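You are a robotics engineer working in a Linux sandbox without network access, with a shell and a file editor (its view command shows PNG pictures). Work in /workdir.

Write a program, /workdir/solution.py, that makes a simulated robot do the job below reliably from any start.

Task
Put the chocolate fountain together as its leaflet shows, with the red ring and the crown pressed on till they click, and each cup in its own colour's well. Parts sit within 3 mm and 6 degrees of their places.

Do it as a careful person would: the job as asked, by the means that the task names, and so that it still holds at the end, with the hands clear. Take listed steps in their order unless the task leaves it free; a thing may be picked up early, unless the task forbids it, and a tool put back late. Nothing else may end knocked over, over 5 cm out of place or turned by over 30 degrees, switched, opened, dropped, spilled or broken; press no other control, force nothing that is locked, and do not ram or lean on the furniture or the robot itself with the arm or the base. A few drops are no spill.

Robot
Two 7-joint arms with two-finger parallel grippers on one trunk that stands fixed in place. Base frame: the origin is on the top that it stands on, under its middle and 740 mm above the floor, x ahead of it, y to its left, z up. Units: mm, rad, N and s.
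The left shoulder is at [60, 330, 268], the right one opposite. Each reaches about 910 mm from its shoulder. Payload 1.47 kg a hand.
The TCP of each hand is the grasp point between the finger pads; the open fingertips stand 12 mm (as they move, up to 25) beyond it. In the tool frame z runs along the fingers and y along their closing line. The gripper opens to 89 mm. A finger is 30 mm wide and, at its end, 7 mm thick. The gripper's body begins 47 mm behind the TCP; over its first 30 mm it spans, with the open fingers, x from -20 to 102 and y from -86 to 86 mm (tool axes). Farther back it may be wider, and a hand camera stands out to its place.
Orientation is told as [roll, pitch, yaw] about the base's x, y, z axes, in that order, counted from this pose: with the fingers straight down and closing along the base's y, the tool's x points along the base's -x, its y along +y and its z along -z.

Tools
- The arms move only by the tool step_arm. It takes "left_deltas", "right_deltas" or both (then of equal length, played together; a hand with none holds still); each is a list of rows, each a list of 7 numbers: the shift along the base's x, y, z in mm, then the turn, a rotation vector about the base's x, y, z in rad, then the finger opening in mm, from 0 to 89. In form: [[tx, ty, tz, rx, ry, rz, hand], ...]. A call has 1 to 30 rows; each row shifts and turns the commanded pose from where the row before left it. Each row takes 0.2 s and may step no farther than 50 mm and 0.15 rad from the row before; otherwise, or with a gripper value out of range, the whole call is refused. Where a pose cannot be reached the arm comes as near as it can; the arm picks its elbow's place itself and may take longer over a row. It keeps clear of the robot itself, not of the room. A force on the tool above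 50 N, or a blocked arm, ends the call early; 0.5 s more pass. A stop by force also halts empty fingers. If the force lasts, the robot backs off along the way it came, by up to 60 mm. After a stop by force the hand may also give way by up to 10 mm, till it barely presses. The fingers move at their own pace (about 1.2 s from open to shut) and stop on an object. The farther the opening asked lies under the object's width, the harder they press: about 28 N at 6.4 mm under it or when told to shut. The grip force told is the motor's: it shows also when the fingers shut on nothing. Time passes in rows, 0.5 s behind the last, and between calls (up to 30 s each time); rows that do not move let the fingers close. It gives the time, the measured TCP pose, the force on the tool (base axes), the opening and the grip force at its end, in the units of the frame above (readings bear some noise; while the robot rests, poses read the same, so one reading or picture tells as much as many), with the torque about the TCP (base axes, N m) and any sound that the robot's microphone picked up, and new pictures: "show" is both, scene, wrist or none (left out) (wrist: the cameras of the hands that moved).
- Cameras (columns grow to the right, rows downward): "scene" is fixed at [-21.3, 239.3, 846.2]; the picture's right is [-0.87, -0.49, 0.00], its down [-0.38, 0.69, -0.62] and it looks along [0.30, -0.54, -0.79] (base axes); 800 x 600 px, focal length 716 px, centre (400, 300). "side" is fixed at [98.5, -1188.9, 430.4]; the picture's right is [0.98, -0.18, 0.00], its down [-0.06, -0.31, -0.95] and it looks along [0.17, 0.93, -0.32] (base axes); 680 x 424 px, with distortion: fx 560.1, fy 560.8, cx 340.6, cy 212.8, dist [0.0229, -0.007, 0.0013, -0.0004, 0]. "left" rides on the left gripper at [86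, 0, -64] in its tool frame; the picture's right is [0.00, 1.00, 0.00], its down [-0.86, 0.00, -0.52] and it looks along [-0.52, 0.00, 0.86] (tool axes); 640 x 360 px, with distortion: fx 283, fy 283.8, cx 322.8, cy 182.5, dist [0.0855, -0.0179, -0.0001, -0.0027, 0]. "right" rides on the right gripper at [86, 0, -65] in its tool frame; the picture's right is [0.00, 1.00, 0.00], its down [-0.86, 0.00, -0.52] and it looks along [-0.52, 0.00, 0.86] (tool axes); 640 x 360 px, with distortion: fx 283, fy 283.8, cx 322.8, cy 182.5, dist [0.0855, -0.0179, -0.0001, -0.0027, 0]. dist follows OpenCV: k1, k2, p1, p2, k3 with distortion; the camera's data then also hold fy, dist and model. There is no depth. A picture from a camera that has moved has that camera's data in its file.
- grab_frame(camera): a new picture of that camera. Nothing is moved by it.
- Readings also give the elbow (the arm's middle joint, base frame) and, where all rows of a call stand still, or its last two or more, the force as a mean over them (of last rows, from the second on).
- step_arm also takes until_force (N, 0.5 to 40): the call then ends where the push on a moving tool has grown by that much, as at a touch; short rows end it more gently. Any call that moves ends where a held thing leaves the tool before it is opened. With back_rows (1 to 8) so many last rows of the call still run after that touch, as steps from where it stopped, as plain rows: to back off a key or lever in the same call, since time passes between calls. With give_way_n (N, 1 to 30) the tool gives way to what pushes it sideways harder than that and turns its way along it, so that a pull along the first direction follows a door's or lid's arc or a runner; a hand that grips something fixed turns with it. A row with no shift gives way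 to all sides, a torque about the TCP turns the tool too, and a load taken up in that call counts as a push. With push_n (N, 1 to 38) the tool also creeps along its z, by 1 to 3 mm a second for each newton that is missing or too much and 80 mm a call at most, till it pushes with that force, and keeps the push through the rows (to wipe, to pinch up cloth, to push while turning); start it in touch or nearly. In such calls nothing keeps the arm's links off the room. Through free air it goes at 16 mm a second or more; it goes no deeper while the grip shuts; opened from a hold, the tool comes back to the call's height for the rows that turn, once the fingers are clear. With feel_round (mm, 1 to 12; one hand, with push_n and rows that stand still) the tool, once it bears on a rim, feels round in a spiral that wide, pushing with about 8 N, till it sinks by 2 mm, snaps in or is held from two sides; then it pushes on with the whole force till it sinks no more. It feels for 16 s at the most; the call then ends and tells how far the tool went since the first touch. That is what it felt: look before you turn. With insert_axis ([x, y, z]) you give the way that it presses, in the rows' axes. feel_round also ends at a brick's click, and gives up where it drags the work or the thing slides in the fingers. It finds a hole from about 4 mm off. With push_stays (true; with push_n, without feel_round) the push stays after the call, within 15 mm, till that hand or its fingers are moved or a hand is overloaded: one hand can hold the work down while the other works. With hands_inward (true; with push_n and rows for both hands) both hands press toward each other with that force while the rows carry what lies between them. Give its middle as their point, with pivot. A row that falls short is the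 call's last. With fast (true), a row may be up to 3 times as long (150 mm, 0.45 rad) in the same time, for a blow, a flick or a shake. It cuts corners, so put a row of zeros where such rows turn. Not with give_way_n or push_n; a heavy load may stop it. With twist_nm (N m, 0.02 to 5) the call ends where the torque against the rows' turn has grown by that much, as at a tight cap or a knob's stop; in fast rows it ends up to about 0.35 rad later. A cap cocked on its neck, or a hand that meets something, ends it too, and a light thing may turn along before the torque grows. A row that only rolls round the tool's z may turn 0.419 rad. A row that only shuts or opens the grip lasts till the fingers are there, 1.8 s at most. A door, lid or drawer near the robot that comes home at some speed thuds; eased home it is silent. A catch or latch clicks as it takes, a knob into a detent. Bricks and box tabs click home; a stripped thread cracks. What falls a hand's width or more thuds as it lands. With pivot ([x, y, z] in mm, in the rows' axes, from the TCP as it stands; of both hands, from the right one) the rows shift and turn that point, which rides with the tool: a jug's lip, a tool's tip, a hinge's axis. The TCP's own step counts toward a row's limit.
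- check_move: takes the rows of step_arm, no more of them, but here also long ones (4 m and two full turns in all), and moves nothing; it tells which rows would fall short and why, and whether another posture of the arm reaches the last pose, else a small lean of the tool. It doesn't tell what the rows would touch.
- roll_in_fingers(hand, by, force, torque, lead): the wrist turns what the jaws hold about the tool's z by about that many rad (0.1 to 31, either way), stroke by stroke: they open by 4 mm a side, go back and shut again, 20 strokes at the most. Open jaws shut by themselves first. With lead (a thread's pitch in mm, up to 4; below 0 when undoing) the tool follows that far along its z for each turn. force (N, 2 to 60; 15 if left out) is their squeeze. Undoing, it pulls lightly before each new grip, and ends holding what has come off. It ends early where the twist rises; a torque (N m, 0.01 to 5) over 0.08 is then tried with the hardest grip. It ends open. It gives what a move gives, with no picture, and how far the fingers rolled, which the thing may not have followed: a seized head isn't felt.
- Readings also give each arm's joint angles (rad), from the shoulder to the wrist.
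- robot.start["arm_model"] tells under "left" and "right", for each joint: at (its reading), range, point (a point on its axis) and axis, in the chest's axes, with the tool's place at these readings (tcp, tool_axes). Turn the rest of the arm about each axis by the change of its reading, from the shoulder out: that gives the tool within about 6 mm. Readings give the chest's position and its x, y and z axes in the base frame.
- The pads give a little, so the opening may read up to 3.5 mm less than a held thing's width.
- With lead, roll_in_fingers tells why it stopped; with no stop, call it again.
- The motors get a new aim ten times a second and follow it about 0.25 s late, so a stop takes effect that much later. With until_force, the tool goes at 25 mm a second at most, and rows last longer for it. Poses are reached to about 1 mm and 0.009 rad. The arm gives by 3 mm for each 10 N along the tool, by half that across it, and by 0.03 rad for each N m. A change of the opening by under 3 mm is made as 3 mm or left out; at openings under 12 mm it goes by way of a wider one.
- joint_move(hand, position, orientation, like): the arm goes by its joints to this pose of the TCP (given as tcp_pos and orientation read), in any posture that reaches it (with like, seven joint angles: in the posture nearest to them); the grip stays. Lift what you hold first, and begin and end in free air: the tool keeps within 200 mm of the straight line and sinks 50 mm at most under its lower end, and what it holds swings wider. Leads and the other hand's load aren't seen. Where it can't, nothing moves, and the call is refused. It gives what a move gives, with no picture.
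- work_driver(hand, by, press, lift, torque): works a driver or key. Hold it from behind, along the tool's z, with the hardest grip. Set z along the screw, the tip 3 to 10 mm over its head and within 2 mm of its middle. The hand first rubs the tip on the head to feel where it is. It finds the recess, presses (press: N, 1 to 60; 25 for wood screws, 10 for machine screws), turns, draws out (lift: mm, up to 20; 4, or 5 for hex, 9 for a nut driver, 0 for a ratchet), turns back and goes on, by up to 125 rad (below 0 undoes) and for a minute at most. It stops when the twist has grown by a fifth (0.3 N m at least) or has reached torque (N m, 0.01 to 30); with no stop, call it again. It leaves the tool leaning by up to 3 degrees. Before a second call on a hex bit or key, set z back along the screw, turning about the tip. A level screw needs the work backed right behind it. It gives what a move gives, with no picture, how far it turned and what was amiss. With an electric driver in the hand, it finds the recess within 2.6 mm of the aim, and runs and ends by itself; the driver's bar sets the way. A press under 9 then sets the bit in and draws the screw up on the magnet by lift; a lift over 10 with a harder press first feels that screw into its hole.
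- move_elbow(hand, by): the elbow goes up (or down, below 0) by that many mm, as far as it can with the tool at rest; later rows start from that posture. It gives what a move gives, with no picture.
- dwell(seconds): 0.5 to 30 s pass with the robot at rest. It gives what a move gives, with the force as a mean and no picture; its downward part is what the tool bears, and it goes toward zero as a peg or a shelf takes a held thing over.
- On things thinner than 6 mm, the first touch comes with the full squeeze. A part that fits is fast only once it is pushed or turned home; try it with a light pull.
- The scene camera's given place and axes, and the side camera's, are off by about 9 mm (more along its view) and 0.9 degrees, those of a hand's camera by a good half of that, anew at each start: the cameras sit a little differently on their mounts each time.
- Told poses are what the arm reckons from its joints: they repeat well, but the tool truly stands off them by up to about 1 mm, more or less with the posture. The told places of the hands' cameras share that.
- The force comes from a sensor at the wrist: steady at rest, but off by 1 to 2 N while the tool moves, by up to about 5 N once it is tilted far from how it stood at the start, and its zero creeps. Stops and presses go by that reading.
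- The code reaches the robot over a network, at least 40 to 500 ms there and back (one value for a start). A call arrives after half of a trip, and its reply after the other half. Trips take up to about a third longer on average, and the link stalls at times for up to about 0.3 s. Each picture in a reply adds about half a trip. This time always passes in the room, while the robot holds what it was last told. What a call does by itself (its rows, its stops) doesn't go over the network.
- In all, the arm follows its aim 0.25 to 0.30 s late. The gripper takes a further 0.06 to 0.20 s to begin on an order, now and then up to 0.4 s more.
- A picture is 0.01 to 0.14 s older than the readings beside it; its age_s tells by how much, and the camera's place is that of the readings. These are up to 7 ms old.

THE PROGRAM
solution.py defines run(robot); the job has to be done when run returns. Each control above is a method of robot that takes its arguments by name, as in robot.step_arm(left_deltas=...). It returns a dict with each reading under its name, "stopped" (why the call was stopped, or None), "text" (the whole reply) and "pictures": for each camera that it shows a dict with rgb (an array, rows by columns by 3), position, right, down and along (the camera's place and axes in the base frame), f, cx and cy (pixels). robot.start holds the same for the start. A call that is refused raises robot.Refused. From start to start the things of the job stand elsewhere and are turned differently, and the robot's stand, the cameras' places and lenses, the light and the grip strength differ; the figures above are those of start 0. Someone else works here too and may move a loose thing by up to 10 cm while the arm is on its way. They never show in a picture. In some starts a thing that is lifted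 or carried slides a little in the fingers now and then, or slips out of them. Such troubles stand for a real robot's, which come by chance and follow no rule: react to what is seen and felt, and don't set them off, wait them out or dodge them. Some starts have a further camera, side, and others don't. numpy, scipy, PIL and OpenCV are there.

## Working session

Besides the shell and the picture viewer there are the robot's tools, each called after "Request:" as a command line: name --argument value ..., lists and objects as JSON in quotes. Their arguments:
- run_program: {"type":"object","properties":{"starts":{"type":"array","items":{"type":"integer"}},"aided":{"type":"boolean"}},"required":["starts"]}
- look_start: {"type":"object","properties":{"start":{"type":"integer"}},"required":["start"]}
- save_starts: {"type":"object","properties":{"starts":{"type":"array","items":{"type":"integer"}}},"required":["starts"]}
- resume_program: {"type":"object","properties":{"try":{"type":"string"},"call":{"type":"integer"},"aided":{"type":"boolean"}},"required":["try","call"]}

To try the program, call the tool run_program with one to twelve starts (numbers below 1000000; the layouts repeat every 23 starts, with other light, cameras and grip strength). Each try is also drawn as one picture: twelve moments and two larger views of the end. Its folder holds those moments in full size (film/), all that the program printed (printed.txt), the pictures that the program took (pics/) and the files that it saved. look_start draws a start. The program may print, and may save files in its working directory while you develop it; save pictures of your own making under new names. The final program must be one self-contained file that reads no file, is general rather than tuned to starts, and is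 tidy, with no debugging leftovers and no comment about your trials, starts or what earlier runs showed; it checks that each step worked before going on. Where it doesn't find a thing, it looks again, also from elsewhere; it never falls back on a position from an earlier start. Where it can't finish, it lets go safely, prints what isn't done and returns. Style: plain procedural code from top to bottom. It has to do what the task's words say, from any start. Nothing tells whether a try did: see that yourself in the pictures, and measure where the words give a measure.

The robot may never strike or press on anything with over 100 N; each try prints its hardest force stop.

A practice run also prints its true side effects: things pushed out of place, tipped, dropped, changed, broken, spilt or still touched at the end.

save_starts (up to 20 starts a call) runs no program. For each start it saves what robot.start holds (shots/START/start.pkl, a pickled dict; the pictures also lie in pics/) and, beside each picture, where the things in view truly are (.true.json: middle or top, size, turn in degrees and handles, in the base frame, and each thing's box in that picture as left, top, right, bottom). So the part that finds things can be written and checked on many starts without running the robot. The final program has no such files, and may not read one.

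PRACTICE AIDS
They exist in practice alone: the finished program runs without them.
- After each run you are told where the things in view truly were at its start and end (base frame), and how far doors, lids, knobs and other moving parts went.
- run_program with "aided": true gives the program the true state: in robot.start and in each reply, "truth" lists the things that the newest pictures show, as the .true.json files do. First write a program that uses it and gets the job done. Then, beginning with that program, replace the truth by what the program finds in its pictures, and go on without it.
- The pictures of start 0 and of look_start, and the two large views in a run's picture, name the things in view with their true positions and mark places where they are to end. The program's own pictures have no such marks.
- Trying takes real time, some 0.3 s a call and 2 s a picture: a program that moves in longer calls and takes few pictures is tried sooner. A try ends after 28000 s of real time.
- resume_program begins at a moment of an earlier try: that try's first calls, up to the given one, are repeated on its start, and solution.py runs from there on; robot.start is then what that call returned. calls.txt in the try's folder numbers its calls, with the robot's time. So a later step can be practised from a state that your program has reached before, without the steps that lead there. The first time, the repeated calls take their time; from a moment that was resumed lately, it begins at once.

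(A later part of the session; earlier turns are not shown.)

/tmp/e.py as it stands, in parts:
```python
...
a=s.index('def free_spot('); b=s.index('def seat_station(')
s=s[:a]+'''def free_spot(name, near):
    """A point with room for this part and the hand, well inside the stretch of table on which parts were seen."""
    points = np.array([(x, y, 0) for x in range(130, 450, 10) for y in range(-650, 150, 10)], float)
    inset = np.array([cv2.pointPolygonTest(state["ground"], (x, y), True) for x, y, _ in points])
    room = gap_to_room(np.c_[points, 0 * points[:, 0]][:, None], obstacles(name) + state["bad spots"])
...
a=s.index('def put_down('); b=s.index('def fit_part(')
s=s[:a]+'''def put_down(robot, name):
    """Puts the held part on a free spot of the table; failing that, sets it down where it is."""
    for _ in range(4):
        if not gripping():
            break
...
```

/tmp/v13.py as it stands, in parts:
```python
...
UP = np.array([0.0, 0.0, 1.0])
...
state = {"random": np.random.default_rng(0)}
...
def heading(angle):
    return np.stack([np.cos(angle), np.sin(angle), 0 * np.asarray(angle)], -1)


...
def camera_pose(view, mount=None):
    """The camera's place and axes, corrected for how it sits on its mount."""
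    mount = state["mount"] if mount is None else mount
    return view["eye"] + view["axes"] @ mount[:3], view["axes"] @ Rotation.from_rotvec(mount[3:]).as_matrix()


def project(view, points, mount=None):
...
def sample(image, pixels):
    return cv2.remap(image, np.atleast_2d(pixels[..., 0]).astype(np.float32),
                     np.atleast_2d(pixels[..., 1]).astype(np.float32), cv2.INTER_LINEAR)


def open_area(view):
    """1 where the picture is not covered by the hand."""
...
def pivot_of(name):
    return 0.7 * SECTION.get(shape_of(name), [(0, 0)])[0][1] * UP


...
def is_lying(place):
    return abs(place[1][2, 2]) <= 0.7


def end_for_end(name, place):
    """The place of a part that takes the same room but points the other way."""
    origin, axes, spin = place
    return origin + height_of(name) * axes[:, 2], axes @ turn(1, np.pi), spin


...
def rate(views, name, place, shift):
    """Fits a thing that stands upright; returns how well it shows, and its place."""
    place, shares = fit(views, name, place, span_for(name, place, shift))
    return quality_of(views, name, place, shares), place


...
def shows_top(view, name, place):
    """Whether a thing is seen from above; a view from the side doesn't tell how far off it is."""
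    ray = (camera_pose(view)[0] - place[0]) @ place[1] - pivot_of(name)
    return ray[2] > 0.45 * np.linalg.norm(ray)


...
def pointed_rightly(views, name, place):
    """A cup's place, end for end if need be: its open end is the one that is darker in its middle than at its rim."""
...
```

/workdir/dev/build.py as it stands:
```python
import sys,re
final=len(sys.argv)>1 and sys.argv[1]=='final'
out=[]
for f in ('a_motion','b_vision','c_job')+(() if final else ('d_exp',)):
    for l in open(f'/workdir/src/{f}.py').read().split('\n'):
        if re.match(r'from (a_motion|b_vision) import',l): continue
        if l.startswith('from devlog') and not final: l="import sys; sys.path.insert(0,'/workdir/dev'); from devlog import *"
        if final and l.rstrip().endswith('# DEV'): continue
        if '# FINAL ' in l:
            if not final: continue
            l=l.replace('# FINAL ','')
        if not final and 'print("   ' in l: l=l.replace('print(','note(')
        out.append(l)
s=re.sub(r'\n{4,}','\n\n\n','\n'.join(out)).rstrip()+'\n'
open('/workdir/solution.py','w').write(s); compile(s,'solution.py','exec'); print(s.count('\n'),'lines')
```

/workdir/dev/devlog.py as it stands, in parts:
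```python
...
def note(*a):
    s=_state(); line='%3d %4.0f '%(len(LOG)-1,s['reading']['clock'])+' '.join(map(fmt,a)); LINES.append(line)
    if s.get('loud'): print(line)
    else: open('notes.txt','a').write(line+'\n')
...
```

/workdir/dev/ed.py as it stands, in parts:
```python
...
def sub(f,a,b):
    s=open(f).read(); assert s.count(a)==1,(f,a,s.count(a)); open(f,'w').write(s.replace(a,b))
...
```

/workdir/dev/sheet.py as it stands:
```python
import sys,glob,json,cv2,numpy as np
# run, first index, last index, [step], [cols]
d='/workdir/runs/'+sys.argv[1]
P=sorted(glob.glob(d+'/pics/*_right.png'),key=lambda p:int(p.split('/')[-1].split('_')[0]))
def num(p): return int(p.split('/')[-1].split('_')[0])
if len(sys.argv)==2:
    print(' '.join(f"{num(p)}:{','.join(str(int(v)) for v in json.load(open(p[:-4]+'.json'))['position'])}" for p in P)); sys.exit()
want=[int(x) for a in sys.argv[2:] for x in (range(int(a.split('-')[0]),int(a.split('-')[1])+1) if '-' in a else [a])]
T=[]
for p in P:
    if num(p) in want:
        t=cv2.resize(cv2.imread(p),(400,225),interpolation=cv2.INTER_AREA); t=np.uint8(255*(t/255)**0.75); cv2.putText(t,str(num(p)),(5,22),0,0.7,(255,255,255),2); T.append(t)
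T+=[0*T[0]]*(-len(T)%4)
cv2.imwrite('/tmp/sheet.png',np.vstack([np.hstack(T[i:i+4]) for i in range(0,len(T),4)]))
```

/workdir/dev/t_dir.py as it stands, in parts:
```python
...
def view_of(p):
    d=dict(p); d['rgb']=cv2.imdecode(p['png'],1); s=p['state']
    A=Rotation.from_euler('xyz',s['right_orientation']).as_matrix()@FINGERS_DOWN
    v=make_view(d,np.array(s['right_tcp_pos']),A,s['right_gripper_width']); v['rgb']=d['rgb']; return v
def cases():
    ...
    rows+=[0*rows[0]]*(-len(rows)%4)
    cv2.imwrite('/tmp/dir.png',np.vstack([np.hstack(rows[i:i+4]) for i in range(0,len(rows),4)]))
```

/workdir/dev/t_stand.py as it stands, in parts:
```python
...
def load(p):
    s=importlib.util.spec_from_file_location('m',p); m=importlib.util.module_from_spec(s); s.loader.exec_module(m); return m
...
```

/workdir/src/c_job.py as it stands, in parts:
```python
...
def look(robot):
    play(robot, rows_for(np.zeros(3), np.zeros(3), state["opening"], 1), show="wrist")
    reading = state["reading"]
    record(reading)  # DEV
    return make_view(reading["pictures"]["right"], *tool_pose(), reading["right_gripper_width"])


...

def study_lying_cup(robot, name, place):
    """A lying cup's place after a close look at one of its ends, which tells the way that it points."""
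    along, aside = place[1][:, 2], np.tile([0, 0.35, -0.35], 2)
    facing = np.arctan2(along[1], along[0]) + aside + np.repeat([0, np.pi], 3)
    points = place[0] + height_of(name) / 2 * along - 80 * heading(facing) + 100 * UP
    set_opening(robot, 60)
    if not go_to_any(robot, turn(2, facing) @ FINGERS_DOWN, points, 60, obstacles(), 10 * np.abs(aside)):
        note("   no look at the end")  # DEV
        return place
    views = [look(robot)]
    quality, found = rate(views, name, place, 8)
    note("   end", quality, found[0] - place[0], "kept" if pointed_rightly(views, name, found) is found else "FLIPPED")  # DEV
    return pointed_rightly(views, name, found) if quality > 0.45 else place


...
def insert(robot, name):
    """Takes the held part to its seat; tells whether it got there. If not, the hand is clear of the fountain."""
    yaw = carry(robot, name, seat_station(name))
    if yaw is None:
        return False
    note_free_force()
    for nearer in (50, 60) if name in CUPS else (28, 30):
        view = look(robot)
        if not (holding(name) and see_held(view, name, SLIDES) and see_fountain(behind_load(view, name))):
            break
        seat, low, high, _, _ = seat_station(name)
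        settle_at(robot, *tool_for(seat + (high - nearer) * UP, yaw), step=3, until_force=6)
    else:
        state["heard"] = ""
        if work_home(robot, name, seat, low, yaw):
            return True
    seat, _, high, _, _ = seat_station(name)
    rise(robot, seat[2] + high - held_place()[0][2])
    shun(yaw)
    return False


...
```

```bash
cd /workdir && cut -c1-230 runs/050_start2010/notes.txt | grep -v "refused" | sed -n 24,72p; python3 dev/sheet.py 050_start2010
```

```text
 25  233    seen 0.96 [0.2 -0.6 0.0]
 26  240    seen 0.87 [0.5 -4.4 0.0]
 27  249    held 0.49 [-0.0 2.0 0.0] 0.00 37.20
 27  257    carried True False 30.89 [] None
 28  258    held 0.91 [0.0 -1.5 0.5] -0.00 37.20
 29  266    held 0.93 [0.0 0.1 0.0] 0.00 37.20
 29  274    put down [299.6 -509.7 16.8]
 41  330 survey 12 0.94 [344.9 -287.5 0.0] 3.14 (530.62 -373.31 220) ([1.7 -4.3 16.7 3.3 -0.6 1.8] 0.22)
 41  330        ri 474,0 0.97 sm 469,-237 0.96 me 472,-118 0.96 cr 478,-361 0.93 ye 395,-203 0.93 LYING bo 271,-99 0.90 te 294,-476 0.90 LYING la 179,-509 0.88 pi 351,-427 0.87 LYING to 396,-477 0.86 au 296,-427 0.76
 41  330 turning pink cup True [373.2 -401.2 20.0] [-0.6 -0.8 -0.0]
 42  367    end 0.85 [1.2 2.4 0.0] kept
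 42  367 pink cup lying lean -1.14 4.40
 43  374    seen 0.80 [-1.0 -0.9 0.0]
 44  381    seen 0.90 [-1.6 -2.6 0.0]
 45  390    held 0.70 [0.0 0.0 0.0] -0.00 37.60
 45  396    carried True False 15.20 [] None
 46  397    held 0.93 [0.2 0.0 1.0] -0.01 37.60
 47  405    held 0.82 [0.4 -0.0 0.1] -0.02 37.60
 47  412    put down [370.0 -399.8 20.6]
 47  415 turning yellow cup False [394.8 -202.6 20.0] [-0.5 0.9 0.0]
 48  420    end 0.91 [-0.1 0.2 0.0] kept
 48  420 yellow cup lying lean -0.65 9.20
 49  434    seen 0.84 [0.1 0.1 0.0]
 50  443    seen 0.84 [-0.5 -0.0 0.0]
 51  451    held 0.79 [0.0 0.3 0.0] -0.00 38.40
 51  461    carried True False 12.18 [] None
 52  464    held 0.96 [3.2 0.9 1.4] -0.13 38.40
 53  472    held 0.90 [0.0 -0.8 0.0] -0.00 38.40
 53  478    put down [380.1 -170.5 5.4]
 53  481 turning teal cup False [293.7 -475.7 20.0] [0.0 -1.0 0.0]
 54  490    end 0.16 [0.7 0.5 0.0] kept
 54  490 teal cup lying lean -0.65 9.20
 55  500    seen 0.81 [0.1 0.1 0.0]
 56  506    seen 0.78 [-0.0 0.0 0.0]
 57  513    held 0.64 [0.0 -0.9 -0.0] -0.00 38.40
 57  522    carried True False 12.18 [] None
 58  522    held 0.77 [4.1 0.9 2.4] -0.15 38.40
 59  531    held 0.86 [0.0 0.1 0.7] 0.00 38.40
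 59  538    put down [299.8 -509.6 5.8]
 71  594 survey 12 0.95 [344.8 -287.4 0.0] 3.14 (530.62 -373.31 220) ([1.7 -4.3 16.7 3.2 -0.6 1.9] 0.23)
 71  594        ye 380,-169 0.98 ri 474,0 0.98 sm 468,-237 0.96 te 301,-512 0.95 me 473,-118 0.95 cr 478,-361 0.92 la 179,-509 0.90 bo 271,-99 0.90 pi 353,-426 0.88 LYING to 396,-477 0.85 au 296,-427 0.75
 72  632    end 0.82 [-0.5 0.2 0.0] kept
 72  632 pink cup lying lean 0.80 2.10
 73  640    seen 0.81 [0.2 -0.0 0.0]
 74  647    seen 0.77 [-1.4 -1.3 0.0]
 75  654    held 0.50 [-0.4 -0.4 -0.0] -0.00 38.40
 75  664    carried True False 10.11 [] None
 76  668    held 0.84 [0.1 1.6 -2.0] -0.00 38.40
 77  676    held 0.89 [-0.2 0.4 -0.0] -0.00 38.40
0:253,-437,429 5:220,-619,399 8:380,-619,399 10:299,-539,400 13:299,-299,399 16:380,-459,399 19:220,101,400 22:300,181,399 25:380,102,400 27:299,-58,400 31:219,-458,399 38:380,-138,399 40:219,-219,400 47:301,-361,236 50:429,-301,237 52:315,-205,237 58:372,-564,237 61:371,-562,156 71:372,-564,137 80:436,-320,146 85:435,-321,88 99:493,-583,132 105:491,-582,54 112:491,-579,32 122:381,-169,243 126:381,-173,183 142:164,-135,133 146:165,-135,52 153:164,-139,32 159:298,-507,243 163:299,-507,183 176:198,-598,400 178:358,-598,400 180:278,-518,400 182:278,-278,400 185:358,-438,400 188:197,121,400 190:277,202,400 192:358,121,400 194:277,-38,400 198:198,-438,400 203:357,-118,399 205:198,-199,400 210:469,-285,185 216:434,-325,157 219:433,-326,77 227:432,-328,58 231:430,-326,157 236:430,-325,97 246:304,-41,185 254:379,-173,243 259:378,-174,162 266:378,-173,143 275:358,-47,132 279:358,-49,87 291:291,-324,184 299:295,-506,242 301:293,-506,162 307:294,-506,143 311:340,-624,131 316:341,-622,87 327:222,-649,399 329:383,-649,400 331:302,-569,400 334:302,-329,400 336:382,-489,400 339:222,71,400 341:302,151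,399 343:382,71,400 345:301,-87,399 348:222,-488,400 354:382,-168,400 356:222,-249,399 362:468,-282,184 369:441,-318,122 372:439,-316,43 377:440,-318,24 387:374,-397,238 391:375,-398,180 404:238,-595,399 406:398,-595,400 408:319,-515,400 410:318,-276,399 412:398,-434,400 415:238,125,400 418:318,205,399 420:398,125,400 422:317,-34,399 427:238,-434,399 431:397,-115,400 434:238,-195,399 438:289,-351,237 440:429,-300,237 442:315,-204,236 448:362,-403,246 453:363,-402,166 457:361,-402,146 467:277,-233,246 470:275,-235,197 482:274,-233,236 492:389,-172,246 496:388,-172,166 503:387,-172,146 509:256,-292,246 513:258,-292,196 527:257,-294,236 533:248,-491,227 535:248,-490,147 543:190,-624,400 549:351,-624,400 551:270,-544,400 553:269,-304,400 555:350,-464,400 559:190,96,400 561:269,175,400 563:350,96,399 565:270,-63,400 568:190,-463,399 573:350,-144,400 575:190,-224,400 581:301,-361,237 583:431,-286,237 585:315,-205,236 593:428,-537,227 595:428,-537,147 601:428,-537,127 612:236,-389,227 616:236,-392,179 631:235,-391,217
```

```bash
cd /workdir/dev && cat > t_dir3.py <<'EOF'
from t_dir import *
tiles=[]
for f in sorted(glob.glob('/workdir/runs/%s*/log.pkl'%sys.argv[1])):
    L=pickle.load(open(f,'rb')); n=0
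    for i,x in enumerate(L):
        if x['tag']!='study_lying_cup' or n>3: continue
        n+=1; state.update(x['mem']); v=view_of(x); t=v['rgb'][...,::-1].copy()
        tcp=np.array(x['state']['right_tcp_pos'])
        name,p=min(((n_,p) for n_,p in state['loose'].items() if is_lying(p)),key=lambda a:abs(np.linalg.norm((a[1][0]+17*a[1][1][:,2]-tcp)[:2])-80))
        q,p=rate([v],name,p,8); txt=''
        for pl in (p,end_for_end(name,p)):
            ray=(camera_pose(v)[0]-pl[0])@pl[1]-pivot_of(name); face=ray[2]/np.linalg.norm(ray)
            if face<0: continue
            rings = np.array([4, 8, 12, 18.4])[:, None, None] * heading(np.arange(0, 6.2, 0.26)) + 34 * UP
            px=project(v,pl[0]+rings@pl[1].T); light=sample(v['colours'],px).mean(-1)
            txt='%s q%.2f f%.2f c%.2f o%d'%('+' if pl is p else '-',q,face,light[3].mean()-light[:3].mean(),sample(open_area(v),px).min()>0.9)
        t=np.ascontiguousarray(t[110:360,140:500]); cv2.putText(t,txt,(0,16),0,0.6,(255,255,255),2); cv2.putText(t,f.split('/')[-2][-4:]+' %d'%i,(0,245),0,0.6,(0,255,255),2); tiles.append(t)
tiles+=[0*tiles[0]]*(-len(tiles)%4)
cv2.imwrite('/tmp/dir.png',np.vstack([np.hstack(tiles[i:i+4]) for i in range(0,len(tiles),4)])); print(len(tiles))
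EOF
timeout 300 python3 t_dir3.py 050
```

```text
16
```

View /tmp/dir.png

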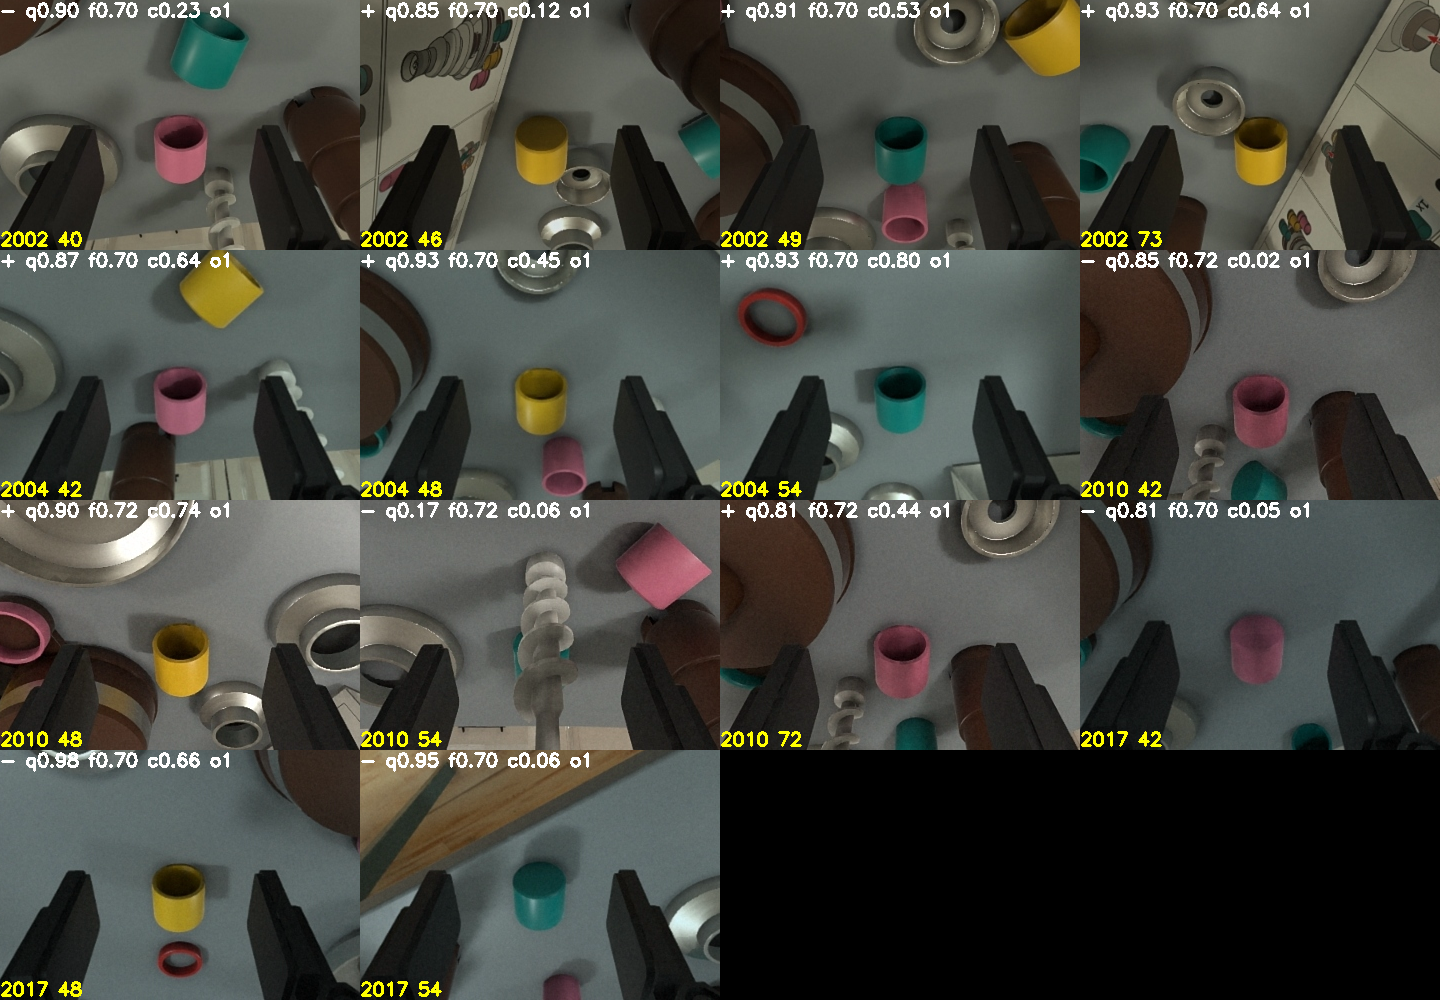

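```bash
cd /workdir/dev && cat > t_dir4.py <<'EOF'
from t_dir import *
for f in sorted(glob.glob('/workdir/runs/%s*/log.pkl'%sys.argv[1])):
    L=pickle.load(open(f,'rb')); n=0
    for i,x in enumerate(L):
        if x['tag']!='study_lying_cup' or n>3: continue
        n+=1; state.update(x['mem']); v=view_of(x)
        tcp=np.array(x['state']['right_tcp_pos'])
        name,p0=min(((n_,p) for n_,p in state['loose'].items() if is_lying(p)),key=lambda a:abs(np.linalg.norm((a[1][0]+17*a[1][1][:,2]-tcp)[:2])-80))
        txt=[]
        for p in (p0,end_for_end(name,p0)):
          q,p=rate([v],name,p,8)
          for pl in (p,end_for_end(name,p)):
            ray=(camera_pose(v)[0]-pl[0])@pl[1]-pivot_of(name); face=ray[2]/np.linalg.norm(ray)
            if face<0: continue
            rings = np.array([4, 8, 12, 18.4])[:, None, None] * heading(np.arange(0, 6.2, 0.26)) + 34 * UP
            px=project(v,pl[0]+rings@pl[1].T); light=sample(v['colours'],px).mean(-1)
            txt.append('%s q%.2f c%.2f p%.2f'%('as open  ' if pl is p else 'as closed',q,light[3].mean()-light[:3].mean(),np.median(light[3])-np.percentile(light[:3],25)))
        print(f.split('/')[-2][-4:],'%3d'%i,name[:4],' | '.join(sorted(txt)))
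EOF
timeout 300 python3 t_dir4.py 050
```

```text
2002  40 pink as closed q0.90 c0.23 p0.90 | as open   q0.88 c0.68 p1.07
2002  46 yell as closed q0.94 c0.09 p0.10 | as open   q0.85 c0.12 p0.06
2002  49 teal as closed q0.95 c0.53 p0.76 | as open   q0.91 c0.53 p0.76
2002  73 yell as closed q0.97 c0.64 p0.78 | as open   q0.93 c0.64 p0.77
2004  42 pink as closed q0.89 c0.29 p0.85 | as open   q0.87 c0.64 p1.02
2004  48 yell as closed q0.95 c0.45 p0.53 | as open   q0.93 c0.45 p0.53
2004  54 teal as closed q0.97 c0.77 p0.94 | as open   q0.93 c0.80 p0.94
2010  42 pink as closed q0.84 c0.02 p0.39 | as open   q0.83 c0.50 p0.60
2010  48 yell as closed q0.97 c0.74 p0.98 | as open   q0.90 c0.74 p0.99
2010  54 teal as closed q0.17 c0.05 p0.20 | as open   q0.20 c0.13 p0.26
2010  72 pink as closed q0.83 c-0.03 p0.35 | as open   q0.81 c0.44 p0.58
2017  42 pink as closed q0.81 c0.05 p0.13 | as open   q0.62 c0.03 p0.07
2017  48 yell as closed q0.98 c0.66 p0.78 | as open   q0.94 c0.67 p0.79
2017  54 teal as closed q0.95 c0.07 p0.10 | as open   q0.76 c0.18 p0.18
```

```bash
cd /workdir/dev && cat > e13c.py <<'EOF'
from ed import *
sub(J, '''    views = [look(robot)]
    quality, found = rate(views, name, place, 8)
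    note("   end", quality, found[0] - place[0], "kept" if pointed_rightly(views, name, found) is found else "FLIPPED")  # DEV
    return pointed_rightly(views, name, found) if quality > 0.45 else place
''', '''    view = look(robot)
    quality, found = rate([view], name, place if shows_top(view, name, place) else end_for_end(name, place), 8)
    note("   end", quality, pointed_rightly([view], name, found)[1][:, 2] @ along)  # DEV
    return pointed_rightly([view], name, found) if quality > 0.45 else place
''')
EOF
python3 e13c.py && rm e13c.py && cat > t_dir5.py <<'EOF'
from t_dir import *
C.set_opening=lambda *a:None; C.go_to_any=lambda *a:True
for f in sorted(glob.glob('/workdir/runs/%s*/log.pkl'%sys.argv[1])):
    L=pickle.load(open(f,'rb')); n=0
    for i,x in enumerate(L):
        if x['tag']!='study_lying_cup' or n>3: continue
        n+=1; state.update(x['mem']); v=view_of(x); C.look=lambda r:v
        tcp=np.array(x['state']['right_tcp_pos'])
        name,p0=min(((n_,p) for n_,p in state['loose'].items() if is_lying(p)),key=lambda a:abs(np.linalg.norm((a[1][0]+17*a[1][1][:,2]-tcp)[:2])-80))
        print(f.split('/')[-2][-4:],'%3d'%i,name[:4],['open' if shows_top(v,name,C.study_lying_cup(None,name,p)) else 'closed' for p in (p0,end_for_end(name,p0))])
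EOF
timeout 300 python3 t_dir5.py 050; cd ..; sed -n '/^def plan_turning_grasp/,/^def follow_path/p' src/c_job.py
```

```text
2002  40 pink ['open', 'open']
2002  46 yell ['closed', 'closed']
2002  49 teal ['open', 'open']
2002  73 yell ['open', 'open']
2004  42 pink ['open', 'open']
2004  48 yell ['open', 'open']
2004  54 teal ['open', 'open']
2010  42 pink ['open', 'open']
2010  48 yell ['open', 'open']
2010  54 teal ['closed', 'open']
2010  72 pink ['open', 'open']
2017  42 pink ['closed', 'closed']
2017  48 yell ['open', 'open']
2017  54 teal ['closed', 'closed']
def plan_turning_grasp(name, place):
    """The same for a part that lies or stands upside down: the hand leans, so that it can give it a quarter turn.

    Where there is no room for that, a lying part is taken from above, only to be laid down elsewhere."""
    choices = []
    for rank, lean in enumerate((-0.8, 0.8, -0.65, 0.65, -1, 1, -0.5, 0.5, -1.2, 1.2, -1.4, 1.4, -1.6, 1.6, -2, 2)):
        if abs(lean) > 1.5 and (choices or not is_lying(place)):
            break
        state["hold"], ways = turning_hold(name, lean), place[1] @ turn(2, [0, np.pi])
        if not is_lying(place):
            state["hold"], ways = end_for_end(name, state["hold"]), YAWS @ place[1]
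        q, yaws, gaps, costs = plan_station(*table_station(name, place[0]), ways)
        end_gaps = plan_station(*resting_station(name, place[0]))[2] if len(q) else []
        if len(end_gaps):
            best = np.argmin(costs + 0.25 * joint_distance(q, joints()))
            choices.append((min(gaps[best], max(end_gaps), 10) - 0.4 * rank, state["hold"], q[best], yaws[best]))
    if not choices:
        return None
    _, state["hold"], posture, yaw = max(choices, key=first)
    note(name, "lying lean", np.arcsin(state["hold"][1][0, 2]), _)  # DEV
    return posture, yaw


def shun_dead_ends(name, station):
    """Makes the planner lay the held part down in a direction that leaves the hand room to stand it up next."""
    hold, ways, usable = state["hold"], resting_yaws(), np.zeros(len(YAWS), bool)
    state["shunned"] = np.zeros(len(YAWS))
    for lean in (-0.8, 0.8):
        state["hold"] = turning_hold(name, lean)
        for roll in (0, np.pi):
            roomy = plan_station(*station, ways @ turn(2, roll))[1]
            usable |= (ways[:, :, 2] @ roomy[:, :, 2].T > 0.999).any(1)
    state["hold"], state["shunned"] = hold, 12 * ~usable


def follow_path(robot, path, tcp, axes):
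```

```bash
cd /workdir && python3 dev/build.py final && python3 dev/lint.py; cp solution.py dev/final_v13.py; rm -rf dev/src_v13; cp -r src dev/src_v13; diff dev/final_v12.py solution.py
```

```text
1683 lines
unused top ['run']
1001a1002,1014
> def study_lying_cup(robot, name, place):
>     """A lying cup's place after a close look at one of its ends, which tells the way that it points."""
>     along, aside = place[1][:, 2], np.tile([0, 0.35, -0.35], 2)
>     facing = np.arctan2(along[1], along[0]) + aside + np.repeat([0, np.pi], 3)
>     points = place[0] + height_of(name) / 2 * along - 80 * heading(facing) + 100 * UP
>     set_opening(robot, 60)
>     if not go_to_any(robot, turn(2, facing) @ FINGERS_DOWN, points, 60, obstacles(), 10 * np.abs(aside)):
>         return place
>     view = look(robot)
>     quality, found = rate([view], name, place if shows_top(view, name, place) else end_for_end(name, place), 8)
>     return pointed_rightly([view], name, found) if quality > 0.45 else place
> 
> 
1224a1238,1242
> def turning_hold(name, lean):
>     origin, axes, spin = hold_for(name, lean)
>     return origin - 7 * (abs(lean) - 0.8) * UP + (9 if name in CUPS else 0) * axes[:, 2], axes, spin
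> 
> 
1226,1231c1244,1251
<     """The same for a part that lies or stands upside down: the hand leans, so that it can give it a quarter turn."""
<     choices, deeper = [], 9 if name in CUPS else 0
<     for rank, lean in enumerate((-0.8, 0.8, -0.65, 0.65, -1, 1, -0.5, 0.5, -1.2, 1.2, -1.4, 1.4)):
<         origin, axes, spin = hold_for(name, lean)
<         state["hold"] = origin - 7 * (abs(lean) - 0.8) * UP + deeper * axes[:, 2], axes, spin
<         ways = place[1] @ turn(2, [0, np.pi])
---
>     """The same for a part that lies or stands upside down: the hand leans, so that it can give it a quarter turn.
> 
>     Where there is no room for that, a lying part is taken from above, only to be laid down elsewhere."""
>     choices = []
>     for rank, lean in enumerate((-0.8, 0.8, -0.65, 0.65, -1, 1, -0.5, 0.5, -1.2, 1.2, -1.4, 1.4, -1.6, 1.6, -2, 2)):
>         if abs(lean) > 1.5 and (choices or not is_lying(place)):
>             break
>         state["hold"], ways = turning_hold(name, lean), place[1] @ turn(2, [0, np.pi])
1244a1265,1276
> def shun_dead_ends(name, station):
>     """Makes the planner lay the held part down in a direction that leaves the hand room to stand it up next."""
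>     hold, ways, usable = state["hold"], resting_yaws(), np.zeros(len(YAWS), bool)
>     state["shunned"] = np.zeros(len(YAWS))
>     for lean in (-0.8, 0.8):
>         state["hold"] = turning_hold(name, lean)
>         for roll in (0, np.pi):
>             roomy = plan_station(*station, ways @ turn(2, roll))[1]
>             usable |= (ways[:, :, 2] @ roomy[:, :, 2].T > 0.999).any(1)
>     state["hold"], state["shunned"] = hold, 12 * ~usable
> 
> 
1495a1528,1529
>         if resting_yaws() is not YAWS:
>             shun_dead_ends(name, station)
1511a1546,1547
>     if name in CUPS and is_lying(place):
>         place = state["loose"][name] = study_lying_cup(robot, name, place)
1598c1634
<     for _ in range(13):
---
>     for _ in range(19):
```

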